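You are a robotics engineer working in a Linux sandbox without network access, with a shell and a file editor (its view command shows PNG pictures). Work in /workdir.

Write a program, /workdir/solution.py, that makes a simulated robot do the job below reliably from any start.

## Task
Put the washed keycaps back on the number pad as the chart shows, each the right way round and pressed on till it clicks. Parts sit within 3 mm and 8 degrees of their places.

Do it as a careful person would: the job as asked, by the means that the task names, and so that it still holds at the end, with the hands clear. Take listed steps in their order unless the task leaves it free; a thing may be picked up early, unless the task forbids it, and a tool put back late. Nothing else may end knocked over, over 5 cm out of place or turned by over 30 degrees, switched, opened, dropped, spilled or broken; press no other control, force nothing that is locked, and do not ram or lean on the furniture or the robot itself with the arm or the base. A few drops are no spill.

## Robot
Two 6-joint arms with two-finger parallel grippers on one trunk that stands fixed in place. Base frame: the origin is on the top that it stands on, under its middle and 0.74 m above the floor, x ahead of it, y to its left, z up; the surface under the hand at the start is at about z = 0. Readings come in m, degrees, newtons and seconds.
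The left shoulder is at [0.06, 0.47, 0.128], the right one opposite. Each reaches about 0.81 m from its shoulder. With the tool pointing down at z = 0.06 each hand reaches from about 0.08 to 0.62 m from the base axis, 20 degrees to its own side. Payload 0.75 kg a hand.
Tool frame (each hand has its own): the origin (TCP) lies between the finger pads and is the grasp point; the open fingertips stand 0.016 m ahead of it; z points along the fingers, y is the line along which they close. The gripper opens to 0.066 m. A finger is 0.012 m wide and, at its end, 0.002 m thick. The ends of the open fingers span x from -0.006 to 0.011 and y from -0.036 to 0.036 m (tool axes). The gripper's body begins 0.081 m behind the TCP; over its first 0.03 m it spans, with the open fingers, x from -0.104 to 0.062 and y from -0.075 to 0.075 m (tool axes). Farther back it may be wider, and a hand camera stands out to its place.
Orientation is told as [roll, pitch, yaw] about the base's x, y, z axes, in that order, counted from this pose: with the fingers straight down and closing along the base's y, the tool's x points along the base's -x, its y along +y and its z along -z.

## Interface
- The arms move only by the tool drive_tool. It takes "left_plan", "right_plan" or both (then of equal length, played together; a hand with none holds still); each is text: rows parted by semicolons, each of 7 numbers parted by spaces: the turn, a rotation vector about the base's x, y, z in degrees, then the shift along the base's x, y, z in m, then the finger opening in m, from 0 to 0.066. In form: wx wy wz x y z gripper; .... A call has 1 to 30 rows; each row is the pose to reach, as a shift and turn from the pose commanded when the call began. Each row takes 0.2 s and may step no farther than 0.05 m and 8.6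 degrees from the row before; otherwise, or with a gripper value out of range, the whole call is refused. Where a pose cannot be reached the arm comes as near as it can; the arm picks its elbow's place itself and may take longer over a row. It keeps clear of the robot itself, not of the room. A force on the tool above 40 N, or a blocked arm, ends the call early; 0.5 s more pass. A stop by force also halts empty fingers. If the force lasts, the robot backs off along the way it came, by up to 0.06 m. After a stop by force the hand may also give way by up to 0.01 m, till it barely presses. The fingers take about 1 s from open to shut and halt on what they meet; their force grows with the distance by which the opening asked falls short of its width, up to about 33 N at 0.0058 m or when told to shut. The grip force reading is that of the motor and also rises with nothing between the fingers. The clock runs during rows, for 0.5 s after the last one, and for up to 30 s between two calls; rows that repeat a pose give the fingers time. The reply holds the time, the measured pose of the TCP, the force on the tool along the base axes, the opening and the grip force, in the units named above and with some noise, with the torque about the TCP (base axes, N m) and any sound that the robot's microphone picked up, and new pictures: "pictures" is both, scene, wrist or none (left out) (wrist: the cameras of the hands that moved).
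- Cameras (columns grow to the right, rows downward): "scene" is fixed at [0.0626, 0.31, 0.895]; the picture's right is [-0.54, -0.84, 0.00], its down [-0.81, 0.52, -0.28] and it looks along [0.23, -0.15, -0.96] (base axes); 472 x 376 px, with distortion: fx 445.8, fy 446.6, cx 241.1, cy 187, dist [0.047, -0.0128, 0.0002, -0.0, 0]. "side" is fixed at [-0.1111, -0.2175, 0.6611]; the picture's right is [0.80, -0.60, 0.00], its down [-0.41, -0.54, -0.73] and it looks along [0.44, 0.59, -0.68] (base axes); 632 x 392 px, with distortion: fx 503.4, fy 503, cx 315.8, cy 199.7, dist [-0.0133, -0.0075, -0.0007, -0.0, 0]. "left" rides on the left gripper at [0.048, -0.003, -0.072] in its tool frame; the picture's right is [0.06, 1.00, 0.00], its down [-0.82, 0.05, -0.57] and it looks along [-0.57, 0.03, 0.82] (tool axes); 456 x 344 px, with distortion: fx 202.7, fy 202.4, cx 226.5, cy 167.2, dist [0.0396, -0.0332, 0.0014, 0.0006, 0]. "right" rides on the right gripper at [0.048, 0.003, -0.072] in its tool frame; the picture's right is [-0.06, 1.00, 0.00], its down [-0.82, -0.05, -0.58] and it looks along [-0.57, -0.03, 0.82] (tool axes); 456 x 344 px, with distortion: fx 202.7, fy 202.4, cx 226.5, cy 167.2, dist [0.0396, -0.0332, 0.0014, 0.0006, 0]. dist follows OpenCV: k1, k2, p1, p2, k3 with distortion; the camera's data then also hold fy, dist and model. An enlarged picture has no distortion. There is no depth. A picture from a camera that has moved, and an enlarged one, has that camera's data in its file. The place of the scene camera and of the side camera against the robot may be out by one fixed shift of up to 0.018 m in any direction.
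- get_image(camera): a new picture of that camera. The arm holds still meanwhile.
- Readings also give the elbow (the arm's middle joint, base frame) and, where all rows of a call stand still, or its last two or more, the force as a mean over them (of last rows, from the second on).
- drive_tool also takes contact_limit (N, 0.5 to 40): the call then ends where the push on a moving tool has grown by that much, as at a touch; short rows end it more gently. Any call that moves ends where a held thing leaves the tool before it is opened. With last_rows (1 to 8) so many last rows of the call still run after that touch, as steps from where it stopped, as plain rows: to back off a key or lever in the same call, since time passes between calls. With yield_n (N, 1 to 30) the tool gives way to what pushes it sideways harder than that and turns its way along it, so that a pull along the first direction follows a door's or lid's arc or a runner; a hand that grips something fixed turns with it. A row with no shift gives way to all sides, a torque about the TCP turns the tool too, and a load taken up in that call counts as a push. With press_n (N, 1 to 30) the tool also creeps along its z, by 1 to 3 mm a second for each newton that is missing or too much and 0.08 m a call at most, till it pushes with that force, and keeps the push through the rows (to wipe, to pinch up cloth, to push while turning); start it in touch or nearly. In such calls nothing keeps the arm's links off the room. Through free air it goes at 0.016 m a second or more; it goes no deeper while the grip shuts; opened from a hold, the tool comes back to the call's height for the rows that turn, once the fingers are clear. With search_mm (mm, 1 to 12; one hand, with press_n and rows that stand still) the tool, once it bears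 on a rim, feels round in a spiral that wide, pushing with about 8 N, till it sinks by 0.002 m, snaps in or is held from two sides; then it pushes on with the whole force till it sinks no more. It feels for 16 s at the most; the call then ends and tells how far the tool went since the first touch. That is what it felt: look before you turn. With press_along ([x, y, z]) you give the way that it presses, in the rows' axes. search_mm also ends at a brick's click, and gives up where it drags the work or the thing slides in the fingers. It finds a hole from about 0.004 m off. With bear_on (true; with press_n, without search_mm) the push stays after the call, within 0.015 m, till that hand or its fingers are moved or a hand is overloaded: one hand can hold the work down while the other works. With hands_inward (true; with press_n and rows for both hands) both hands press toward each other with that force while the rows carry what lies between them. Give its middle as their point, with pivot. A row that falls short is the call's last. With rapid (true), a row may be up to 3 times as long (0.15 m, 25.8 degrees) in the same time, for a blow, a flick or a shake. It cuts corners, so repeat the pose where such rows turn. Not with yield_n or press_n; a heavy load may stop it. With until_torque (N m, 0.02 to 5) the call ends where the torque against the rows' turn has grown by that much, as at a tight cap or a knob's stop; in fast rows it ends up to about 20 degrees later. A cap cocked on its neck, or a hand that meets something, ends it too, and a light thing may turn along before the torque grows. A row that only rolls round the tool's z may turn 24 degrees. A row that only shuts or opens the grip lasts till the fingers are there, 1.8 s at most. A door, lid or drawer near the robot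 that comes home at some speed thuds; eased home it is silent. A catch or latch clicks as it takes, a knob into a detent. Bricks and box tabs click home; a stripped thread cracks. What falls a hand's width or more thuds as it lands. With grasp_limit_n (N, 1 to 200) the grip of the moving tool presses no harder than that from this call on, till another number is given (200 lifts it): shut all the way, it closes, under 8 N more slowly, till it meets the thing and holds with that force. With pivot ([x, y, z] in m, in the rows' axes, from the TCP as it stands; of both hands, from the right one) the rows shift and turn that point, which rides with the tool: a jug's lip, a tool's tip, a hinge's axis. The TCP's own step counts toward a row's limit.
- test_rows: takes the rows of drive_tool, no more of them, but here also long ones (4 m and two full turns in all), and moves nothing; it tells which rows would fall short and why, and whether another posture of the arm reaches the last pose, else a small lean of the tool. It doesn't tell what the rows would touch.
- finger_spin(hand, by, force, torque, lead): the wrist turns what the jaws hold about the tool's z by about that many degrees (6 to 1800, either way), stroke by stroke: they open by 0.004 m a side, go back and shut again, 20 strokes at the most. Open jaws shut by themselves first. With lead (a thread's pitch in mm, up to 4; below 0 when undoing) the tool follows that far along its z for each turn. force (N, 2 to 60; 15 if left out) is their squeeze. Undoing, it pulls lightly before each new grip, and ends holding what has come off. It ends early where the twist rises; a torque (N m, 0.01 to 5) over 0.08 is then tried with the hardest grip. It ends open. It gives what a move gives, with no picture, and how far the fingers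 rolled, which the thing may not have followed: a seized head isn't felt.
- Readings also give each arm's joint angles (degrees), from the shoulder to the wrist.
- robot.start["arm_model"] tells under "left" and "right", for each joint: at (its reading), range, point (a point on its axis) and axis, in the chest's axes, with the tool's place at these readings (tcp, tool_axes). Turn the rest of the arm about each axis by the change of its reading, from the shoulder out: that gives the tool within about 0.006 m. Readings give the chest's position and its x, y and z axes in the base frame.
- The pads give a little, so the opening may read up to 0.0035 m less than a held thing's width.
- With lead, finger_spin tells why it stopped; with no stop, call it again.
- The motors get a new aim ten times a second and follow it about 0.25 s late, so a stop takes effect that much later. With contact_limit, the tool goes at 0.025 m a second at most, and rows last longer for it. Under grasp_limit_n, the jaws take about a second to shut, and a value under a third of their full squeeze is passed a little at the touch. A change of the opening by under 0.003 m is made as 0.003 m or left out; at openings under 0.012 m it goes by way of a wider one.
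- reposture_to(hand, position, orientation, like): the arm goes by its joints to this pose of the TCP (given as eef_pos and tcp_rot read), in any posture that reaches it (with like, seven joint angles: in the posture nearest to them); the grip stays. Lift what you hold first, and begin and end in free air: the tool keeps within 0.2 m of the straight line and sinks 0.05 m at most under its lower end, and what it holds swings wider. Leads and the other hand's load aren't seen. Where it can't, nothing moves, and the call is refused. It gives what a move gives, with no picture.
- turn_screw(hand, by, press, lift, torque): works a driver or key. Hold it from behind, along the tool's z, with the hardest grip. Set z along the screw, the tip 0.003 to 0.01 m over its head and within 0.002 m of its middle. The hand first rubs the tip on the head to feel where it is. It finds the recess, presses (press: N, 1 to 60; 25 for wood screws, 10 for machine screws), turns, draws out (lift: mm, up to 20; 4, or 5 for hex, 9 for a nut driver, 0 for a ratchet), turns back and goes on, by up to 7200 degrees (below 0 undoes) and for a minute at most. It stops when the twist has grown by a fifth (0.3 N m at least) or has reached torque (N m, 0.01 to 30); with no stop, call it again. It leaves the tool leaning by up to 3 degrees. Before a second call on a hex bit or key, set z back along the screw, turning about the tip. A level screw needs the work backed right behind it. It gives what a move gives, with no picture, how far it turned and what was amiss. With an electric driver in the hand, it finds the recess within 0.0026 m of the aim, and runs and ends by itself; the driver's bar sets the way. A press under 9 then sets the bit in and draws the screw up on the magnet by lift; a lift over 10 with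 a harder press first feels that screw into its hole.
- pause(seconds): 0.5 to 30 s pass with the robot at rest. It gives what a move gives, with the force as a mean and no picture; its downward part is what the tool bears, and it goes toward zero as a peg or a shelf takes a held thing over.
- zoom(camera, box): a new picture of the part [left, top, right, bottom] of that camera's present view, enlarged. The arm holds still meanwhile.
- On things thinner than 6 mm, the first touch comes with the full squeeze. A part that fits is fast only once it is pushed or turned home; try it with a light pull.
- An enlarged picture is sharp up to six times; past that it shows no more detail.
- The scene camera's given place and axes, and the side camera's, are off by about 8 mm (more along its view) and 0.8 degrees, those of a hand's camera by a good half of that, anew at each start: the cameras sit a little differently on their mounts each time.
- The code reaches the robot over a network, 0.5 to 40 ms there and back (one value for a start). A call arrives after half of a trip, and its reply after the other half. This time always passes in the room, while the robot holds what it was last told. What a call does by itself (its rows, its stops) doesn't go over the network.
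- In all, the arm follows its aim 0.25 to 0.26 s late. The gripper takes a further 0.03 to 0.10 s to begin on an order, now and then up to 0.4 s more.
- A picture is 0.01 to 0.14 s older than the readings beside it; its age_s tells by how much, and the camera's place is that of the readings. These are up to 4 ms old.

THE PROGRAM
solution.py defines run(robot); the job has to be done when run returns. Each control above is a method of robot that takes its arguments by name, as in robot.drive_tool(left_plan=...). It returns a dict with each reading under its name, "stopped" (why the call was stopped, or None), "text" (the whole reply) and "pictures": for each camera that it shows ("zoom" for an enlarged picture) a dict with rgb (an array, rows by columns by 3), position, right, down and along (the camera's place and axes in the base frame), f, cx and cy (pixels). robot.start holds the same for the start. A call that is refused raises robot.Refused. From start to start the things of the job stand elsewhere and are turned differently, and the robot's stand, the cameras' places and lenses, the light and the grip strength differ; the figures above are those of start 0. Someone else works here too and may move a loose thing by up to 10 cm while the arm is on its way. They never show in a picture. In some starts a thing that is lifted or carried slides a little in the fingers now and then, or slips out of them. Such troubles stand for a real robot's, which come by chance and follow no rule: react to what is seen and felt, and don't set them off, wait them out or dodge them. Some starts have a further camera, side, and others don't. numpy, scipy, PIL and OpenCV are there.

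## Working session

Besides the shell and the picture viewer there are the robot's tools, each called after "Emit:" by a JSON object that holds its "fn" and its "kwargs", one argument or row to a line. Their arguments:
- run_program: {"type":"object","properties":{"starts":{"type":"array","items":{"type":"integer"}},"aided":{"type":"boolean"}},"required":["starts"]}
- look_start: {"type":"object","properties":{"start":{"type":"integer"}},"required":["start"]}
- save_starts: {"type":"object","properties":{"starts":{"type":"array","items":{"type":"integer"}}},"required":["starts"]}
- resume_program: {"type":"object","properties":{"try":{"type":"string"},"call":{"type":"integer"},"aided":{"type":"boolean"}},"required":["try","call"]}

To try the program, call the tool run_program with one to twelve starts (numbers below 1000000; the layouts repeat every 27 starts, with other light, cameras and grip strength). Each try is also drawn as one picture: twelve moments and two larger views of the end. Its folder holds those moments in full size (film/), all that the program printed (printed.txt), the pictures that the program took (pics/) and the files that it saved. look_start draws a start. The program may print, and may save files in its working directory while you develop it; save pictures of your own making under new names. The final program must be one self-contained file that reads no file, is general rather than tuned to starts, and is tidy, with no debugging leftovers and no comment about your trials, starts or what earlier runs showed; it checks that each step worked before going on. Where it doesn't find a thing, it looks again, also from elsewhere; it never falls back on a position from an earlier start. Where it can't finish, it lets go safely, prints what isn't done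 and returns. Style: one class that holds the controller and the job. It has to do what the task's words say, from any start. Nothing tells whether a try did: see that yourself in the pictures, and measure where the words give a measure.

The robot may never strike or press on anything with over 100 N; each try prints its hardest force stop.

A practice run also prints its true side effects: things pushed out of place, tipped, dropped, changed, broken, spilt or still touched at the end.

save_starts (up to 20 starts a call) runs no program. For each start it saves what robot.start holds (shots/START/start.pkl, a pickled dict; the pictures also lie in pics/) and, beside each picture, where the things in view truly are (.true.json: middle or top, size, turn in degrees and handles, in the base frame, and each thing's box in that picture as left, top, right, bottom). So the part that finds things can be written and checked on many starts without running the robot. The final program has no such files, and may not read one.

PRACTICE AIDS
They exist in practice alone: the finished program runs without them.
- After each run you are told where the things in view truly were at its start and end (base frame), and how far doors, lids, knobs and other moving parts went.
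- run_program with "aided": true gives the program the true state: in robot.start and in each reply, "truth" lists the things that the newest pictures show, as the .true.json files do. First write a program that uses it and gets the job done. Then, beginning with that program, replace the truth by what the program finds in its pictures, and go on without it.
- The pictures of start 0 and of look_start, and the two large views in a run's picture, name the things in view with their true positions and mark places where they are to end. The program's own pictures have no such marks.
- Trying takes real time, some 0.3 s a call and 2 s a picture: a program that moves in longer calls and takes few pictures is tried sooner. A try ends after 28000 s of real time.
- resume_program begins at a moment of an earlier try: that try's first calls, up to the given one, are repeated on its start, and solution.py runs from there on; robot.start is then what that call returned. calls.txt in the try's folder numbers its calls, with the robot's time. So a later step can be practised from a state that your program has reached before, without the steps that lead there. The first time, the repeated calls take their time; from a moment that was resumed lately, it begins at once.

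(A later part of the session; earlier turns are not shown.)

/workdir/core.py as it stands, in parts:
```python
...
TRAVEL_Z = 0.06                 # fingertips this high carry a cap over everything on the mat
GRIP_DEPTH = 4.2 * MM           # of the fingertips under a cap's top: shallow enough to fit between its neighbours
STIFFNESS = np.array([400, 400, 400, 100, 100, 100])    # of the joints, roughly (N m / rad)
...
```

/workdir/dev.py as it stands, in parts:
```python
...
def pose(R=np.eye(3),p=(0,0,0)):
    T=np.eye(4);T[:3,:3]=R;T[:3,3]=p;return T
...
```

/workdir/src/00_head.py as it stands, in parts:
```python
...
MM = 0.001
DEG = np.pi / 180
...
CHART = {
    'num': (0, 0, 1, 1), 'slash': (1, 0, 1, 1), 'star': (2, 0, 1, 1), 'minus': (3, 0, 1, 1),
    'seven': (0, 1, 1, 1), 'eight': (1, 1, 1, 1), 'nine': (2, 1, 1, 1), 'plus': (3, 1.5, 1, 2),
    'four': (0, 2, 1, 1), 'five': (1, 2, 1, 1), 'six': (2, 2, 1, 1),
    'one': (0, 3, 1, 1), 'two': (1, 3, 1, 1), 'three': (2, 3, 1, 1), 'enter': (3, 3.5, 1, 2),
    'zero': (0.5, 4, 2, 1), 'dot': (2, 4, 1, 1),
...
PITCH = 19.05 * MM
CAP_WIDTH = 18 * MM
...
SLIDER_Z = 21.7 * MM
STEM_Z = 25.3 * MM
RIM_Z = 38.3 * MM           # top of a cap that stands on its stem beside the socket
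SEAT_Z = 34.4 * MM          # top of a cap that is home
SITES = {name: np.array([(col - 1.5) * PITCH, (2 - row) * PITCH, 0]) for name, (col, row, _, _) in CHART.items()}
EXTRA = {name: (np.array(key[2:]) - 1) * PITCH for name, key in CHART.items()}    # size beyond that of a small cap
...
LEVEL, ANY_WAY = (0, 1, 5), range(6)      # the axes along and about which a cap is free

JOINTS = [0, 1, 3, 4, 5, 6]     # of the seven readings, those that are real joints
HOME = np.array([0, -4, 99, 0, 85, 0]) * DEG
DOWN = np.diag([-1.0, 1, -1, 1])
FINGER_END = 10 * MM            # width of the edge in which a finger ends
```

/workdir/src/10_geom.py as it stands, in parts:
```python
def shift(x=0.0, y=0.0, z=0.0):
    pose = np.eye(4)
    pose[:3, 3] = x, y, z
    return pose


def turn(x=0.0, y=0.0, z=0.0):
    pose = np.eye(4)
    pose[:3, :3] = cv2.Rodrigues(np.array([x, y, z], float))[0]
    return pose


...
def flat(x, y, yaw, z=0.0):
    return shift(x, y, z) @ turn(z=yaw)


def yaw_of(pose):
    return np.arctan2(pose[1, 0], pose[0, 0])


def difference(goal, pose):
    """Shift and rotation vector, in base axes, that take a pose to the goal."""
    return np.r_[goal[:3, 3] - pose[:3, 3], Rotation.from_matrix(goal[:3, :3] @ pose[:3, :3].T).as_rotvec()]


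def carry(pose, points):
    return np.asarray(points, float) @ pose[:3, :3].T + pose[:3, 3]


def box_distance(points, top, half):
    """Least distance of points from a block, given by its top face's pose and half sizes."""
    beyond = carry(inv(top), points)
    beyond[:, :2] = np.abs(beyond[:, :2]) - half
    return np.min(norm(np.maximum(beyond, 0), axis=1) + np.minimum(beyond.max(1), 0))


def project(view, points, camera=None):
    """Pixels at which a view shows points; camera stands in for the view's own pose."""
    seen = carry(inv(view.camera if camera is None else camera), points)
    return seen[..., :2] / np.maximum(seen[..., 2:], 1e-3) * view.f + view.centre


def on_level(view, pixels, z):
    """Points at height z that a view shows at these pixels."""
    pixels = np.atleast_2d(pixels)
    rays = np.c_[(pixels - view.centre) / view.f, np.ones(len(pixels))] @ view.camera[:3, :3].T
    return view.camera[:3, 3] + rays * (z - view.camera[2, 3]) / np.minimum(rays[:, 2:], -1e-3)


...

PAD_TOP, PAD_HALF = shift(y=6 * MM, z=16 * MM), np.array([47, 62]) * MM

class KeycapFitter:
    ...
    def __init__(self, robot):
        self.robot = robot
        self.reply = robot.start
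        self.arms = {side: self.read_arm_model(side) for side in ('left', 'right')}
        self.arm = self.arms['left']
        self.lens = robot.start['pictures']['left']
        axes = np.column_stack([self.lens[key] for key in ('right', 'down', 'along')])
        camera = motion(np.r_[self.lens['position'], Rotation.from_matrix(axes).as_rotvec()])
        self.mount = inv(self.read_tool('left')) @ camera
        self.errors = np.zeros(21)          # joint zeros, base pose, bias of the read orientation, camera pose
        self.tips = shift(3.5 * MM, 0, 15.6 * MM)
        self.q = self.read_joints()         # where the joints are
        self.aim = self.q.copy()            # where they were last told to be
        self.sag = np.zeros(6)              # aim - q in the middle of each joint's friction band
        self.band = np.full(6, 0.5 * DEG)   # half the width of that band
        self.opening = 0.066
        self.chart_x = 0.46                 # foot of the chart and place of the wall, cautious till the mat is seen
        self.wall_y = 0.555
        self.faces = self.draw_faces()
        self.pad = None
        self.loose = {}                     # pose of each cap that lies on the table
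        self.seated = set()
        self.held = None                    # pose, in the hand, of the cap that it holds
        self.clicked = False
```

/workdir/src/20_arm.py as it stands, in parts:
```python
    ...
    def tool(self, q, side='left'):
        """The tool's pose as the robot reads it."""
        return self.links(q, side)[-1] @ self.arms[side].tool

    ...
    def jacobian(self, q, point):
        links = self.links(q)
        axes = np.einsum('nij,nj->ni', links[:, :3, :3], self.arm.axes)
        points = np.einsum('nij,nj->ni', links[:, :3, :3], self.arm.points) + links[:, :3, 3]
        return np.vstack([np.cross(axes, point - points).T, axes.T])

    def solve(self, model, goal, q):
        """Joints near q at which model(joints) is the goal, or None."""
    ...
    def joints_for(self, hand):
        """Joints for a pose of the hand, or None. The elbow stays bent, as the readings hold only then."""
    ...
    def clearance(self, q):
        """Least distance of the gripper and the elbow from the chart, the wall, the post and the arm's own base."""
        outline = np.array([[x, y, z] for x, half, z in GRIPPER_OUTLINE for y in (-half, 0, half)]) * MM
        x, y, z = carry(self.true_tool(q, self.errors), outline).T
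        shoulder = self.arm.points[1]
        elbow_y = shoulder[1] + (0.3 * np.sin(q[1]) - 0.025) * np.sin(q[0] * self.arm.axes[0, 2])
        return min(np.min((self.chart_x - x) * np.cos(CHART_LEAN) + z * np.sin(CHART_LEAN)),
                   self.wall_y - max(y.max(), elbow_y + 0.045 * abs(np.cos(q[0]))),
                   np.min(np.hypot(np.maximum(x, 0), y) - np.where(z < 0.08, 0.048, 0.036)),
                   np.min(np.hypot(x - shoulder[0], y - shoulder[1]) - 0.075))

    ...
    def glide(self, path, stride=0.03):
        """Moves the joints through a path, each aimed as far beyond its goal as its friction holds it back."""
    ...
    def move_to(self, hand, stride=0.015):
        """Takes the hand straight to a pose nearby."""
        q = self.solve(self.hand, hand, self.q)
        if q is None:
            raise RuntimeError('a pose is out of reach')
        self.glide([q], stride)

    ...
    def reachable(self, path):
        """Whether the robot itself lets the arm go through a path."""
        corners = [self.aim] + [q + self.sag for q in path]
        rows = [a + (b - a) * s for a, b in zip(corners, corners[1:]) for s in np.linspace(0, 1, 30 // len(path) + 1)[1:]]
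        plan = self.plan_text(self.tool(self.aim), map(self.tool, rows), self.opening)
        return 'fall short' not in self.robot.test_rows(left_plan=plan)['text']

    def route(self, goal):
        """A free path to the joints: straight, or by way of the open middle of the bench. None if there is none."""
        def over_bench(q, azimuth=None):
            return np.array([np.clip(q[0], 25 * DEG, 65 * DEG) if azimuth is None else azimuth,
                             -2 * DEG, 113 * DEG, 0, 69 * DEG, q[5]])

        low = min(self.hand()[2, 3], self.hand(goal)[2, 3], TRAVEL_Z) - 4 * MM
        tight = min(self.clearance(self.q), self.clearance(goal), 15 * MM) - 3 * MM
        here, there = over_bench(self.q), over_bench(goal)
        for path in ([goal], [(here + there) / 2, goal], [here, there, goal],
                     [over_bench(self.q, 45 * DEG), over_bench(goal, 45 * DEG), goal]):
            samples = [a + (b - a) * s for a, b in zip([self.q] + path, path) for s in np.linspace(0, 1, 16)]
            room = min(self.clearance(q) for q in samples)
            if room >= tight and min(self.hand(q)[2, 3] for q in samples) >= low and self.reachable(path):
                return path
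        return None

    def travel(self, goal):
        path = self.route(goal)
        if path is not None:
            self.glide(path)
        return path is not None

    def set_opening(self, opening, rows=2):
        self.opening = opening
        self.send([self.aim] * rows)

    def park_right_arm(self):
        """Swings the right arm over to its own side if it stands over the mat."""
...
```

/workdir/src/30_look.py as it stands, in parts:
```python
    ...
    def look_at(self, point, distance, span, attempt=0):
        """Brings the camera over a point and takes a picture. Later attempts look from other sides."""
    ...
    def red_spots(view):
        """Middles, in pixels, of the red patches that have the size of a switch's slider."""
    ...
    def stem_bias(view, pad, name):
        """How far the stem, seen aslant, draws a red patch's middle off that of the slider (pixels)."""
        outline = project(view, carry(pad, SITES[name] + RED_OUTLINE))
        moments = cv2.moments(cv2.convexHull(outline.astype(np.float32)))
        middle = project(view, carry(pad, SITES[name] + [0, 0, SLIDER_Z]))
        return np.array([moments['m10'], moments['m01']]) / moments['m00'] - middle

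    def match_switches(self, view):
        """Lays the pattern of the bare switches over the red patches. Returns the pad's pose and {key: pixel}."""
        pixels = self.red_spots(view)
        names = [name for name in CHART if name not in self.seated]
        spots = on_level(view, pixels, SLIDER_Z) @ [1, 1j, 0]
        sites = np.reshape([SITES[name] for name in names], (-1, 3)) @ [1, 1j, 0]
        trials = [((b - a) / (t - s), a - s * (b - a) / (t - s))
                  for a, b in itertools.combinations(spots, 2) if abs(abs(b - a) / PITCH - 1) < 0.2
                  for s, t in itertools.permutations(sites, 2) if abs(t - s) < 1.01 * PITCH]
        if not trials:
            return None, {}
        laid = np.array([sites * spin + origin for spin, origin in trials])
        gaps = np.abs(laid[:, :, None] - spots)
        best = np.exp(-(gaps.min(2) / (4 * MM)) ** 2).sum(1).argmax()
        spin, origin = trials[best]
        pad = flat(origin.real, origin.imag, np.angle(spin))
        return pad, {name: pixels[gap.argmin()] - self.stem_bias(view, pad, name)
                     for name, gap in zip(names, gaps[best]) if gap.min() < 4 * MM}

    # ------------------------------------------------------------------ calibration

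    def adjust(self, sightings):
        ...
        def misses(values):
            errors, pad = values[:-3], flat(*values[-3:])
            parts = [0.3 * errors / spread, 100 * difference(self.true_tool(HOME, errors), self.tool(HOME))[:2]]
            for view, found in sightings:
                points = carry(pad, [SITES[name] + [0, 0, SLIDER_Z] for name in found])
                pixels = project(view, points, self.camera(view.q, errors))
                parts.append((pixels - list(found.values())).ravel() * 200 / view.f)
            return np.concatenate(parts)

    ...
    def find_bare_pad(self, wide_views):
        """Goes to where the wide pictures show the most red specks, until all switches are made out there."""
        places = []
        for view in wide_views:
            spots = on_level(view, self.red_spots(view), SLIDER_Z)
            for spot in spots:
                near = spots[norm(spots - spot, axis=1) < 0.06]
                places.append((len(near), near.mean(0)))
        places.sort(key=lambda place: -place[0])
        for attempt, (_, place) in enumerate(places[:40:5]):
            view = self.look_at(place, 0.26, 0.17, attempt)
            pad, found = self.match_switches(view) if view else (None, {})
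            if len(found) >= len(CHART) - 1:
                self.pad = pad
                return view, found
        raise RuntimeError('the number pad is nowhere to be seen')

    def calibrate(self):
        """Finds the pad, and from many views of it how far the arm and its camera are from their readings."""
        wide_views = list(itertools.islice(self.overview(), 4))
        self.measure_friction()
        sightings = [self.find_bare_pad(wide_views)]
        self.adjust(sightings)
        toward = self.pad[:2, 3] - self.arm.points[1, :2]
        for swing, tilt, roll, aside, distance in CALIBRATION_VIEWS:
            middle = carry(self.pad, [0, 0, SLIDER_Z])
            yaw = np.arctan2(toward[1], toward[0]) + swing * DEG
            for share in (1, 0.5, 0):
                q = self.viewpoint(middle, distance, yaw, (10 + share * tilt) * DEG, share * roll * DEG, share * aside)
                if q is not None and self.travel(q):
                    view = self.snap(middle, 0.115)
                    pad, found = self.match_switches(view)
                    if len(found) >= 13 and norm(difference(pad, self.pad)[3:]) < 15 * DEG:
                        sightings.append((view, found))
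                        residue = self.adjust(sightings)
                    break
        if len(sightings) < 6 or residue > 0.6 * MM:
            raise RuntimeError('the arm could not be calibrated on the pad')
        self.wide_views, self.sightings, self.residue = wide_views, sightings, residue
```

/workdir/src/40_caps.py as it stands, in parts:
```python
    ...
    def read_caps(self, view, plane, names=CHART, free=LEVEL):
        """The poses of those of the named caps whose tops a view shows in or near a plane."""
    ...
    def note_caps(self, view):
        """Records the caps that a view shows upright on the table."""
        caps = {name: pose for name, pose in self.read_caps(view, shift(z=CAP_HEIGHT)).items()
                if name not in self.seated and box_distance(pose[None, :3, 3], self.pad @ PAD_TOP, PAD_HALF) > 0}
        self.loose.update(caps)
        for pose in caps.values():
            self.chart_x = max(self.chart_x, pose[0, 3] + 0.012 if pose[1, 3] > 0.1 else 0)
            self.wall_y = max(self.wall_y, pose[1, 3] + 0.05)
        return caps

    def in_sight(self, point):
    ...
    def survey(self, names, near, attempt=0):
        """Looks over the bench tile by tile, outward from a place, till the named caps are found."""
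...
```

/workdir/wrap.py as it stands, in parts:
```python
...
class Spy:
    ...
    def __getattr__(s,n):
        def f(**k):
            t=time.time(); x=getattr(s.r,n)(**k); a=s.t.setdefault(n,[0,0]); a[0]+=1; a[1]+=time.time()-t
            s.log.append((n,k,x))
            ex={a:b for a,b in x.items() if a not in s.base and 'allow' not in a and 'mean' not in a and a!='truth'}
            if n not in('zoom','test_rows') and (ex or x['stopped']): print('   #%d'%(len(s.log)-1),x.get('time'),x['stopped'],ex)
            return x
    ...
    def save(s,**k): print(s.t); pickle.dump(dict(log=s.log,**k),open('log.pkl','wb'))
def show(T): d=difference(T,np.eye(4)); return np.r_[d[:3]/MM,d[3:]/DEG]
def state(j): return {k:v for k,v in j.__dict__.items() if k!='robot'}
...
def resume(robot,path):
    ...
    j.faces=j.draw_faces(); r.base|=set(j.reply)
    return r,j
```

View /workdir/pics/v.png

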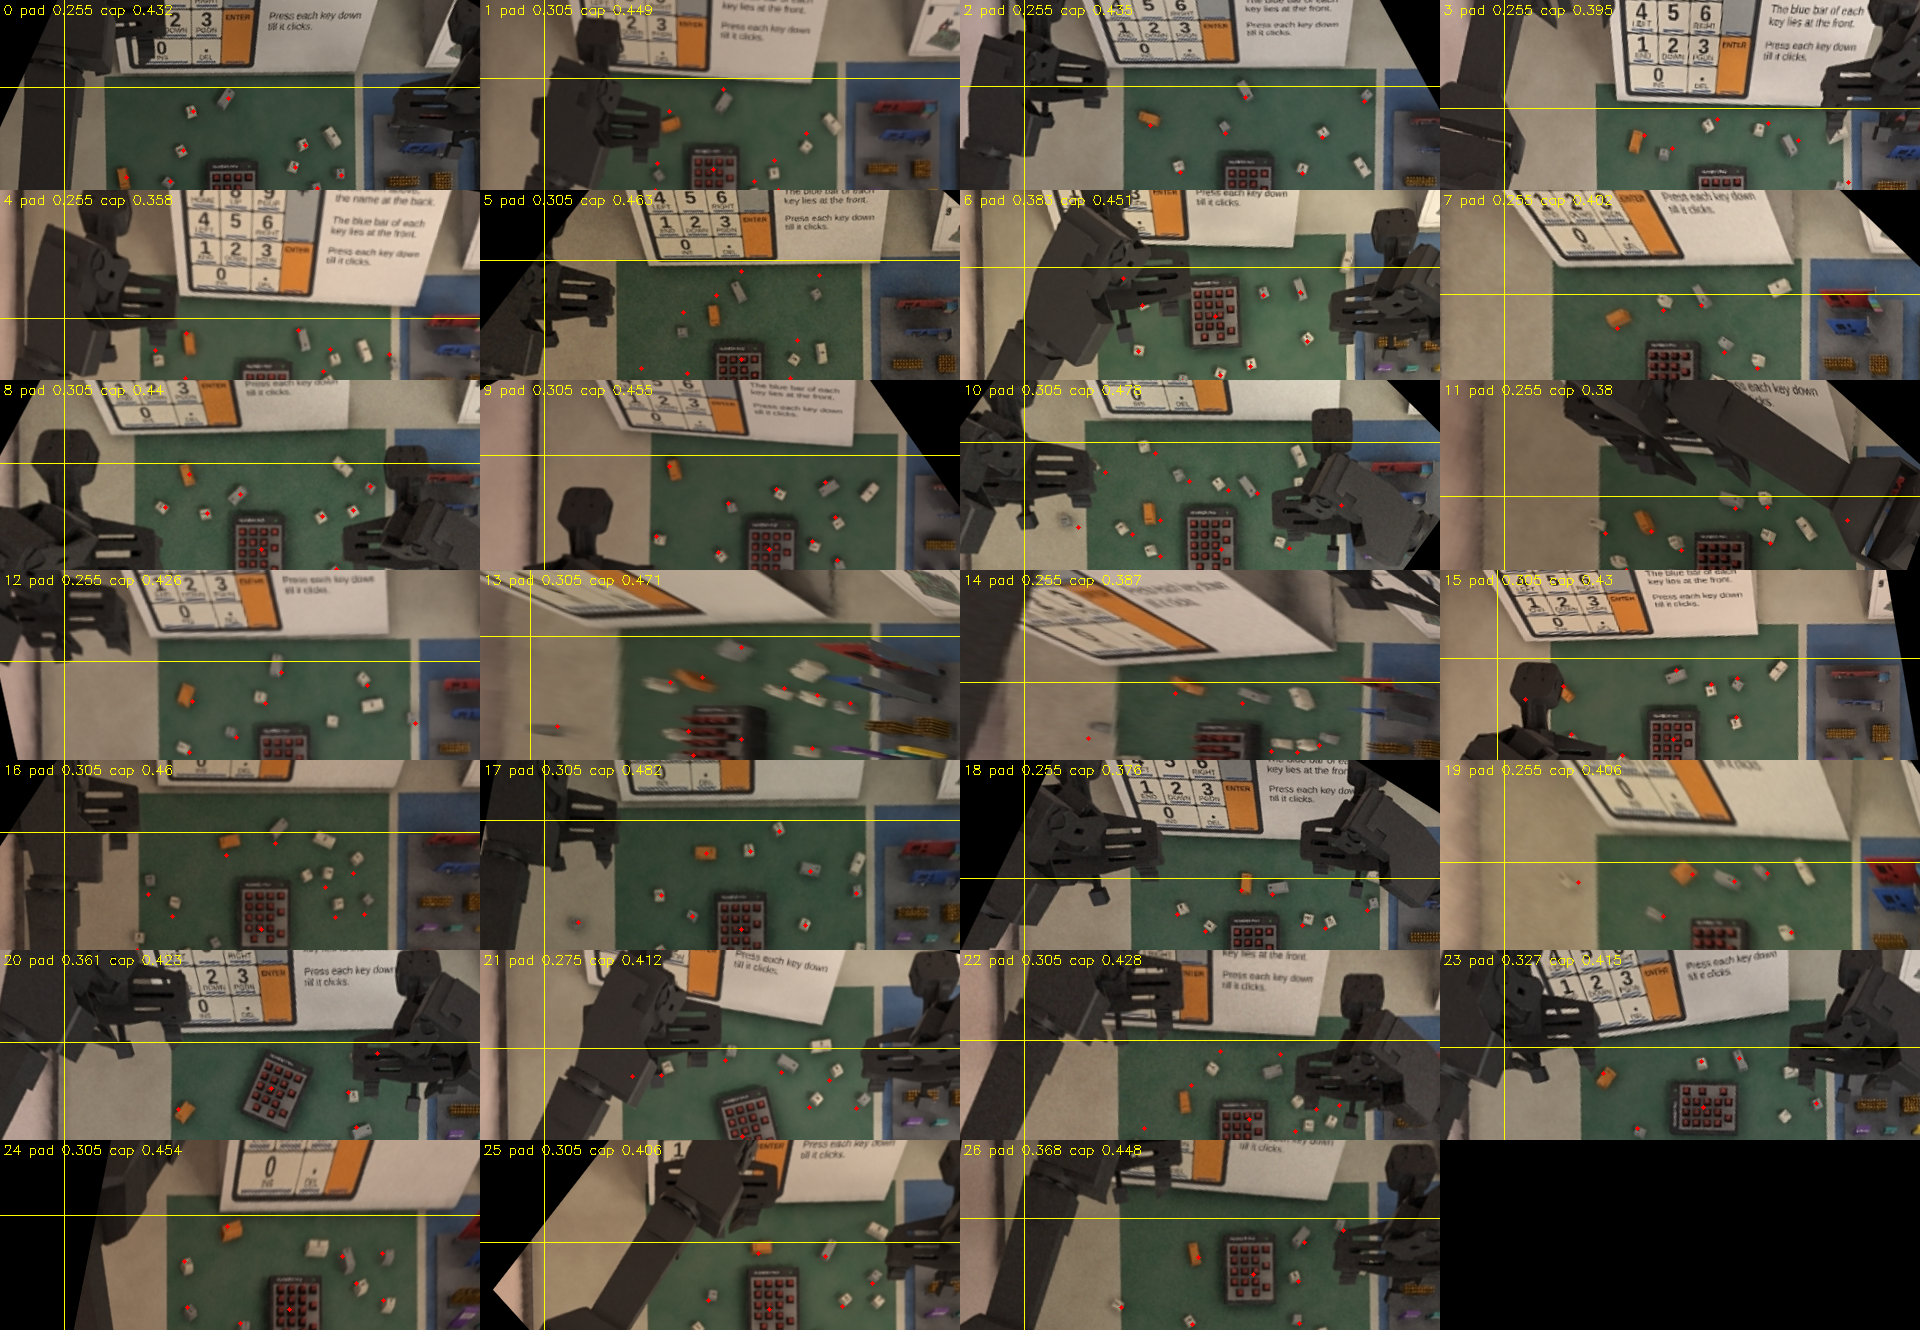

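```bash
cd /workdir && python3 - <<'EOF'
s=open('src/10_geom.py').read()
s=s.replace("        self.tips = shift(3.5 * MM, 0, 15.6 * MM)\n","")
s=s.replace("PAD_TOP, PAD_HALF =","TIPS = shift(3.5 * MM, 0, 15.6 * MM)       # the hand's frame in the tool's\nPAD_TOP, PAD_HALF =")
s=s.replace("""        self.chart_x = 0.46                 # foot of the chart and place of the wall, cautious till the mat is seen
        self.wall_y = 0.555
""","""        self.chart_x = 0.41                 # the bench counts as free up to these bounds, which yield to what is found
        self.wall_y = 0.555
        self.neighbour_y = 0.03
""")
open('src/10_geom.py','w').write(s)
s=open('src/20_arm.py').read()
s=s.replace("self.tips","TIPS")
s=s.replace("""                   np.min(np.hypot(x - shoulder[0], y - shoulder[1]) - 0.075))""","""                   np.min(np.maximum(y - self.neighbour_y, z - 0.07)),
                   np.min(np.hypot(x - shoulder[0], y - shoulder[1]) - np.where(z < 0.02, 0.105, 0.07)))""").replace("        shoulder = self.arm.points[1]\n","        shoulder = self.arm.points[1] + self.errors[6:9]\n")
open('src/20_arm.py','w').write(s)
s=open('src/40_caps.py').read()
s=s.replace("pose[0, 3] + 0.012 if pose[1, 3] > 0.1 else 0)","pose[0, 3] + 0.018)").replace("pose[1, 3] + 0.05)\n","pose[1, 3] + 0.05)\n            self.neighbour_y = min(self.neighbour_y, pose[1, 3] - 0.03)\n")
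open('src/40_caps.py','w').write(s)

s=open('src/30_look.py').read()
a=s.index('    def match_switches'); b=s.index("    # ------------------------------------------------------------------ calibration")
s=s[:a]+'''    def match_keys(self, view):
        """Lays the pattern of the keys over the bare switches and the seated caps in a view.

        Returns the pad's rough pose and, for each key that is made out, where it is seen. Complex numbers stand for
        places on the table here.
        """
        pixels = self.red_spots(view)
        spots = on_level(view, pixels, SLIDER_Z) @ PLANAR
        caps = self.read_caps(view, shift(z=SEAT_Z)) if self.seated else {}
        caps = {name: pose for name, pose in caps.items() if name in self.seated}
        sites = {name: site @ PLANAR for name, site in SITES.items()}
        bare = [name for name in CHART if name not in self.seated]
        pads = [self.pad] + [pose @ shift(*-SITES[name]) for name, pose in caps.items()]
        trials = [(np.exp(1j * yaw_of(pad)), pad[:3, 3] @ PLANAR) for pad in pads]
        trials += [((b - a) / (t - s), a - s * (b - a) / (t - s))
                   for a, b in itertools.combinations(spots, 2) if abs(abs(b - a) / PITCH - 1) < 0.2
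                   for s, t in itertools.permutations(map(sites.get, bare), 2) if abs(t - s) < 1.01 * PITCH]
        spins, origins = np.array(trials).T[..., None]
        marks = {name: pose[None, :3, 3] @ PLANAR for name, pose in caps.items()}
        marks.update({name: spots for name in bare if len(spots)})
        gaps = {name: np.abs(sites[name] * spins + origins - marks[name]) for name in marks}
        best = np.argmax(sum(gap.min(1) < 4 * MM for gap in gaps.values()))
        pad = flat(origins[best, 0].real, origins[best, 0].imag, np.angle(spins[best, 0]))
        return pad, {name: caps[name][:3, 3] if name in caps else
                     on_level(view, pixels[gap[best].argmin()] - self.stem_bias(view, pad, name), SLIDER_Z)[0]
                     for name, gap in gaps.items() if gap[best].min() < 4 * MM}

    def track_pad(self, view):
        """Updates the pad's pose from a view and returns the keys made out; none if the view leaves it in doubt."""
        pad, found = self.match_keys(view)
        stayed = norm(difference(pad, self.pad) * [1, 1, 1, 0.05, 0.05, 0.05]) < 5 * MM
        if len(found) + 2 * len(self.seated & set(found)) < (3 if stayed else 14):
            return {}
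        sites, seen = np.array([SITES[name] for name in found]), np.array(list(found.values()))

        def misses(values):
            return np.r_[(carry(pad @ flat(*values), sites) - seen)[:, :2].ravel(), 0.01 * values[2]] / MM

        self.pad = pad @ flat(*least_squares(misses, np.zeros(3), loss='soft_l1', f_scale=0.15, x_scale=[MM, MM, DEG]).x)
        return found

    def look_at_pad(self):
        """Has a look at the whole pad, and looks round for it if it has been moved. Returns the view."""
        middle = carry(self.pad, [0, 0, STEM_Z])
        ring = [middle + 0.085 * np.array([np.cos(angle), np.sin(angle), 0]) for angle in np.arange(0, 360, 45) * DEG]
        for attempt, place in enumerate([middle, middle] + ring):
            view = self.look_at(place, 0.24, 0.15 if attempt else 0.125, attempt == 1)
            pad, found = self.match_keys(view) if view else (None, {})
            if 3 <= len(found) < len(CHART) - 4:
                view = self.look_at(carry(pad, [0, 0, STEM_Z]), 0.24, 0.15)
            if view and len(self.track_pad(view)) >= len(CHART) - 4:
                return view
        raise RuntimeError('the number pad is lost from sight')

'''+s[b:]
s=s.replace("self.match_switches","self.match_keys")
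s=s.replace("(pixels - list(found.values())).ravel()","(pixels - project(view, list(found.values()))).ravel()")
s=s.replace("""                self.pad = pad
""","""                self.pad, self.chart_x = pad, max(self.chart_x, pad[0, 3] + 0.09)
""")
s=s.replace("        self.wide_views, self.sightings, self.residue = wide_views, sightings, residue\n","        self.residue = residue, len(sightings)\n")
open('src/30_look.py','w').write(s)
s=open('src/10_geom.py').read().replace("self.pad = None","self.pad = np.eye(4)"); open('src/10_geom.py','w').write(s)
s=open('src/00_head.py').read().replace("\nJOINTS =","PLANAR = np.array([1, 1j, 0])\n\nJOINTS ="); open('src/00_head.py','w').write(s)
EOF
cat > src/50_job.py <<'EOF'

    # ------------------------------------------------------------------ picking up

    def on_stem(self, name, height=RIM_Z):
        return self.pad @ shift(*SITES[name]) @ shift(z=height)

    @staticmethod
    def backed_off(hand, height):
        """The hand drawn back along its fingers till it is at a height."""
        return hand @ shift(z=(height - hand[2, 3]) / hand[2, 2])

    @staticmethod
    def width_across(name, grip):
        """Width of a cap's foot along the line on which the fingers close."""
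        return CAP_WIDTH + EXTRA[name] @ np.abs(grip[:2, 1])

    def finger_room(self, name, hand, opening):
        """Least distance of the open fingers from the pad and the other loose caps."""
        fingers = carry(hand, [[x * (5 * MM + 0.2 * back), y * (opening / 2 + 1.5 * MM + 0.35 * back), -back]
                               for x in (-1, 0, 1) for y in (-1, 1) for back in np.array([0, 5, 12, 25]) * MM])
        blocks = [(pose, (CAP_WIDTH + EXTRA[other]) / 2) for other, pose in self.loose.items() if other != name]
        blocks += [(self.on_stem(other, SEAT_Z), (CAP_WIDTH + EXTRA[other]) / 2) for other in self.seated]
        return min(box_distance(fingers, *block) for block in blocks + [(self.pad @ PAD_TOP, PAD_HALF)])

    def awkwardness(self, hand, height):
        """How ill a pose of the hand and the way down to it suit the arm: 0 at best, infinite if they are not possible."""
        postures = [self.joints_for(pose) for pose in (hand, self.backed_off(hand, height))]
        if any(q is None for q in postures):
            return np.inf
        room = min(map(self.clearance, postures))
        stretch = max(0, 50 * DEG - postures[0][2]) / (8 * DEG)
        return max(0, 15 * MM - room) / (3 * MM) + stretch if room > -3 * MM else np.inf

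    def grips(self, name):
        """The ways to take a cap, as poses of the hand in its frame, the best first."""
        cap, rated = self.loose[name], []
        for side, lean in itertools.product((0, 90, 180, 270), (0, 10, -10, 20, -20, 30, -30, 40, -40)):
            depth = GRIP_DEPTH - 0.25 * FINGER_END * abs(np.sin(lean * DEG))
            grip = turn(z=side * DEG) @ shift(z=-depth) @ turn(y=lean * DEG) @ DOWN
            width = self.width_across(name, grip)
            cost = self.awkwardness(cap @ grip, TRAVEL_Z)
            if cost < np.inf:
                cost += min(self.awkwardness(self.on_stem(name) @ grip, PAD_VIEW_Z), 10)
                cost += max(0, 3 * MM - self.finger_room(name, cap @ grip, width + 8 * MM)) / MM
                swing = abs(self.joints_for(cap @ grip)[5] - self.q[5])
                rated.append((cost + abs(lean) / 10 + swing / np.pi + width / PITCH, grip))
        return [grip for _, grip in sorted(rated, key=lambda entry: entry[0])]

    def hover(self, hand, height):
        """Goes to stand over a pose of the hand, if the arm can get there and go on down to it."""
        above, below = self.joints_for(self.backed_off(hand, height)), self.joints_for(hand @ shift(z=6 * MM))
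        return above is not None and below is not None and self.travel(above, [below])

    def still_there(self, name, span):
        """Looks at a loose cap from where the hand is, and tells whether it lies as it was last seen."""
        before = self.loose.pop(name)
        self.note_caps(self.snap(before[:3, 3], span))
        moved = difference(self.loose[name], before) if name in self.loose else np.ones(6)
        return norm(moved[:3]) < 8 * MM and norm(moved[3:]) < 10 * DEG

    def reach_for(self, name):
        """Brings the open fingers just over a cap. Returns the grip to take, or None if the cap has been moved."""
        for grip in self.grips(name):
            self.opening = self.width_across(name, grip) + 8 * MM
            if self.hover(self.loose[name] @ grip, TRAVEL_Z):
                break
        else:
            raise RuntimeError('the arm cannot get at it')
        if not self.still_there(name, 0.07):
            return None
        self.move_to(shift(z=12 * MM) @ self.loose[name] @ grip)
        return grip if self.still_there(name, 0.045) else None

    def pick_up(self, name):
        place = self.hand()[:3, 3]
        for _ in range(4):
            self.find([name], place)
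            place = self.loose[name][:3, 3]
            grip = self.reach_for(name)
            if grip is not None:
                break
            self.rise()
        else:
            raise RuntimeError('it does not stay where it is seen')
        goal = self.loose[name] @ grip
        self.lower(goal, 4 * MM, 0.8)
        for _ in range(3):
            if self.lower(goal, 0)[2] < 0.6 * MM:
                break
        self.set_opening(0)
        self.held = inv(self.hand()) @ self.loose.pop(name)
        self.held[1, 3] = 0
        self.check_grip(name)
        self.rise()

    def check_grip(self, name):
        if abs(self.width_across(name, inv(self.held)) - 3.5 * MM - self.reply['left_gripper_width']) > 3.5 * MM:
            raise RuntimeError('it is not between the fingers')

    def measure_held(self, name):
        """Sees how the cap sits in the fingers."""
        self.check_grip(name)
        expected = self.hand() @ self.held
        view = self.snap(expected[:3, 3], 0.028 + EXTRA[name].max())
        caps = self.read_caps(view, expected, [name], ANY_WAY)
        if name not in caps:
            raise RuntimeError('it is not seen in the fingers')
        self.held = inv(self.hand()) @ caps[name]

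    def rise(self, height=TRAVEL_Z):
        """Lifts the hand clear: straight up at first, then back along its fingers."""
        hand = self.hand()
        if hand[2, 3] < height - 12 * MM:
            lifted = shift(z=12 * MM) @ hand
            path = [self.solve(self.hand, pose, self.q) for pose in (lifted, self.backed_off(lifted, height))]
            self.glide([q for q in path if q is not None], 0.02)

    # ------------------------------------------------------------------ seating

    def bring_to_stem(self, name):
        """Carries the held cap to just over its stem. Tells whether that can be done with it held as it is."""
        for _ in range(3):
            if not self.hover(self.on_stem(name) @ inv(self.held), PAD_VIEW_Z):
                return False
            before = self.on_stem(name, STEM_Z)
            keys = self.track_pad(self.snap(before[:3, 3] + 0.018 * self.hand()[:3, 0], 0.065))
            if keys and norm(difference(self.on_stem(name, STEM_Z), before)[:3]) < 8 * MM:
                break
            self.look_at_pad()
        else:
            raise RuntimeError('its switch is not made out')
        self.move_to(self.on_stem(name, RIM_Z + 14 * MM) @ inv(self.held))
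        self.measure_held(name)
        return True

    def slip_on(self, name):
        """Lowers the held cap till the stem is in its socket, and tells whether it is."""
        goal = self.on_stem(name) @ inv(self.held)
        self.lower(goal, 7 * MM, 0.9)
        for gap in (2.8, 1.6, 0.8):
            if norm(self.lower(goal, gap * MM)[:2]) < 0.9 * MM:
                break
        miss = self.lower(goal, -2.4 * MM, 0.5)
        for _ in range(5):
            if miss[2] < -1.2 * MM:
                return True
            miss = self.lower(goal, miss[2] + (-1 if self.push() < 5 else 0.5) * MM)
        return False

    def push(self):
        return self.reply.get('left_mean force', self.reply['left_ft_force'])[2]

    def press(self):
        """Presses straight down, harder and harder till the cap clicks, and eases off again."""
        rest = self.aim
        yielding = -self.jacobian(self.q, carry(self.tool(self.q), TIPS[:3, 3]))[2] / STIFFNESS
        for force in (22, 27, 31, 31):
            if not self.clicked:
                self.nudge(yielding * np.clip(force - self.push(), 0, 20), 3)
        self.nudge(rest - self.aim)

    def let_go(self, height):
        self.set_opening(self.reply['left_gripper_width'] + 3.2 * MM)
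        self.held = None
        self.rise(height)

    def seat(self, name):
        """Sets the held cap on its stem and presses it home."""
        self.clicked = False
        for _ in range(3):
            if not self.bring_to_stem(name):
                return
            if self.slip_on(name):
                self.press()
            if self.clicked:
                self.seated.add(name)
                self.let_go(PAD_VIEW_Z)
                self.track_pad(self.snap(self.on_stem(name, SEAT_Z)[:3, 3] + 0.012 * self.hand()[:3, 0], 0.065))
                return
            self.rise(PAD_VIEW_Z)

    def find(self, names, near):
        for attempt in range(3):
            self.survey(names, near, attempt)
        if not set(names) <= set(self.loose):
            raise RuntimeError('it is nowhere to be seen')
EOF
python3 - <<'EOF'
s=open('/workdir/src/20_arm.py').read()
s=s.replace("def route(self, goal):","def route(self, goal, onward):").replace("and self.reachable(path):","and self.reachable(path + onward):").replace("""    def travel(self, goal):
        path = self.route(goal)""","""    def travel(self, goal, onward=()):
        path = self.route(goal, list(onward))""")
open('/workdir/src/20_arm.py','w').write(s)
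EOF
sh build.sh
cat > trace.py <<'EOF'
from wrap import *
import traceback
class Traced(KeycapFitter):
    V=[]; cur=''
    def say(s,*a): print('#%d %.0fs'%(len(s.robot.log)-1,s.reply['time']),s.cur,*a,flush=True)
    def snap(s,*a,**k):
        v=super().snap(*a,**k); s.robot.log[-1][2].pop('pictures',None)
        s.V.append((f'#{len(s.robot.log)-1} {s.cur} '+sys._getframe(1).f_code.co_name,SimpleNamespace(**{**vars(v),'rgb':v.rgb.astype(np.uint8),'ink':None}))); return v
    def lower(s,goal,gap,*a):
        m=super().lower(goal,gap,*a); s.steps.append('%.1f:(%.1f %.1f %.1f)%.0fN'%(gap/MM,*m/MM,s.push())); return m
    def pick_up(s,name):
        s.cur=name; s.steps=[]; s.keep(); super().pick_up(name); s.say('picked',*s.steps,'w',s.reply['left_gripper_width'],'held',s.grip())
    def grip(s):
        g=inv(s.held); k=round(yaw_of(g@DOWN)/np.pi*2); return show(turn(z=-k*np.pi/2)@g@DOWN).round(1),k
    def measure_held(s,name): super().measure_held(name); s.say('   held',s.grip(),'pad',show(s.pad)[[0,1,5]])
    def slip_on(s,name):
        s.steps=[]; r=super().slip_on(name); s.say('   slip',r,*s.steps); return r
    def nudge(s,*a):
        super().nudge(*a)
        if sys._getframe(1).f_code.co_name=='press': s.steps.append('%.1f%s'%((s.hand()@s.held)[2,3]/MM,np.round(s.reply['left_mean force']).astype(int)))
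    def press(s): s.steps=[]; super().press(); s.say('   press',s.clicked,*s.steps)
    def seat(s,name): r=super().seat(name); s.say('   done pad',show(s.pad)[[0,1,5]]); return r
    def keep(s): pickle.dump({k:v for k,v in state(s).items() if k not in('faces',)},open(f'state{len(s.robot.log)-1}.pkl','wb'))
def resume_traced(robot,path):
    r,j=resume(robot,path); j.__class__=Traced; return r,j
EOF
mv trace.py tracer.py
sed -i "s/and a!='truth'}/and a!='truth' and b!='snap'}/" wrap.py
cat > solution.py <<'EOF'
import sys; sys.path.insert(0,'/workdir')
from tracer import *
def run(robot):
    r=Spy(robot); j=Traced(r)
    try:
        j.park_right_arm(); j.calibrate(); j.find(CHART,j.pad[:3,3]); j.say('found')
        for n in ['five','eight','two','four','six','seven','nine','one','three','zero','dot','enter','plus','num','slash','star','minus']:
            try: j.pick_up(n); j.seat(n)
            except RuntimeError: traceback.print_exc(); break
    finally: r.save(V=j.V)
EOF
```

```text
(no output)
```

Emit:
{"fn": "run_program", "kwargs": {
  "starts": [1],
  "aided": true
}}

```text
start 1: the program crashed; ended at 78 s after 95 calls; force stops 0; side effects: none; picture: runs/016_start1/film.png
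truly, at the start (base frame, m): number pad middle [0.305, 0.25, 0.011], turned -90.0 degrees; num keycap middle [0.106, 0.35, 0.006], turned 83.0 degrees; slash keycap middle [0.316, 0.352, 0.006], turned -143.0 degrees; star keycap middle [0.267, 0.133, 0.006], turned -124.0 degrees; minus keycap middle [0.169, 0.231, 0.006], turned -86.0 degrees; seven keycap middle [0.184, 0.171, 0.006], turned 46.0 degrees; eight keycap middle [0.199, 0.27, 0.006], turned -110.0 degrees; nine keycap middle [0.144, 0.278, 0.006], turned -114.0 degrees; plus keycap middle [0.449, 0.233, 0.006], turned 57.0 degrees; four keycap middle [0.243, 0.422, 0.006], turned 80.0 degrees; five keycap middle [0.369, 0.083, 0.006], turned 143.0 degrees; six keycap middle [0.321, 0.141, 0.006], turned 97.0 degrees; one keycap middle [0.268, 0.355, 0.006], turned -62.0 degrees; two keycap middle [0.096, 0.138, 0.006], turned -164.0 degrees; three keycap middle [0.284, 0.177, 0.006], turned 12.0 degrees; enter keycap middle [0.409, 0.33, 0.006], turned -161.0 degrees
truly, at the end (base frame, m): number pad middle [0.305, 0.25, 0.011], turned -90.0 degrees; num keycap middle [0.106, 0.35, 0.006], turned 83.0 degrees; slash keycap middle [0.316, 0.352, 0.006], turned -143.0 degrees; star keycap middle [0.267, 0.133, 0.006], turned -124.0 degrees; minus keycap middle [0.169, 0.231, 0.006], turned -86.0 degrees; seven keycap middle [0.184, 0.171, 0.006], turned 46.0 degrees; eight keycap middle [0.199, 0.27, 0.006], turned -110.0 degrees; nine keycap middle [0.144, 0.278, 0.006], turned -114.0 degrees; plus keycap middle [0.449, 0.233, 0.006], turned 57.0 degrees; four keycap middle [0.243, 0.422, 0.006], turned 80.0 degrees; five keycap middle [0.369, 0.083, 0.006], turned 143.0 degrees; six keycap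 middle [0.321, 0.141, 0.006], turned 97.0 degrees; one keycap middle [0.268, 0.355, 0.006], turned -62.0 degrees; two keycap middle [0.096, 0.138, 0.006], turned -164.0 degrees; three keycap middle [0.284, 0.177, 0.006], turned 12.0 degrees; enter keycap middle [0.409, 0.33, 0.006], turned -161.0 degrees
#95 78s  found
{'test_rows': [26, 8.0178062915802], 'drive_tool': [28, 63.4849419593811], 'zoom': [41, 39.08578395843506]}
Traceback (most recent call last):
  File "solution.py", line 8, in run
    try: j.pick_up(n); j.seat(n)
         ~~~~~~~~~^^^
  File "/workdir/tracer.py", line 12, in pick_up
    s.cur=name; s.steps=[]; s.keep(); super().pick_up(name); s.say('picked',*s.steps,'w',s.reply['left_gripper_width'],'held',s.grip())
                                      ~~~~~~~~~~~~~~~^^^^^^
  File "/workdir/core.py", line 824, in pick_up
    grip = self.reach_for(name)
  File "/workdir/core.py", line 808, in reach_for
    for grip in self.grips(name):
                ~~~~~~~~~~^^^^^^
  File "/workdir/core.py", line 788, in grips
    cost += min(self.awkwardness(self.on_stem(name) @ grip, PAD_VIEW_Z), 10)
                                                            ^^^^^^^^^^
NameError: name 'PAD_VIEW_Z' is not defined
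```

```bash
cd /workdir; cut -c1-220 runs/016_start1/printed.txt | head -70
```

```text
#95 78s  found
{'test_rows': [26, 8.0178062915802], 'drive_tool': [28, 63.4849419593811], 'zoom': [41, 39.08578395843506]}
Traceback (most recent call last):
  File "solution.py", line 8, in run
    try: j.pick_up(n); j.seat(n)
         ~~~~~~~~~^^^
  File "/workdir/tracer.py", line 12, in pick_up
    s.cur=name; s.steps=[]; s.keep(); super().pick_up(name); s.say('picked',*s.steps,'w',s.reply['left_gripper_width'],'held',s.grip())
                                      ~~~~~~~~~~~~~~~^^^^^^
  File "/workdir/core.py", line 824, in pick_up
    grip = self.reach_for(name)
  File "/workdir/core.py", line 808, in reach_for
    for grip in self.grips(name):
                ~~~~~~~~~~^^^^^^
  File "/workdir/core.py", line 788, in grips
    cost += min(self.awkwardness(self.on_stem(name) @ grip, PAD_VIEW_Z), 10)
                                                            ^^^^^^^^^^
NameError: name 'PAD_VIEW_Z' is not defined
```

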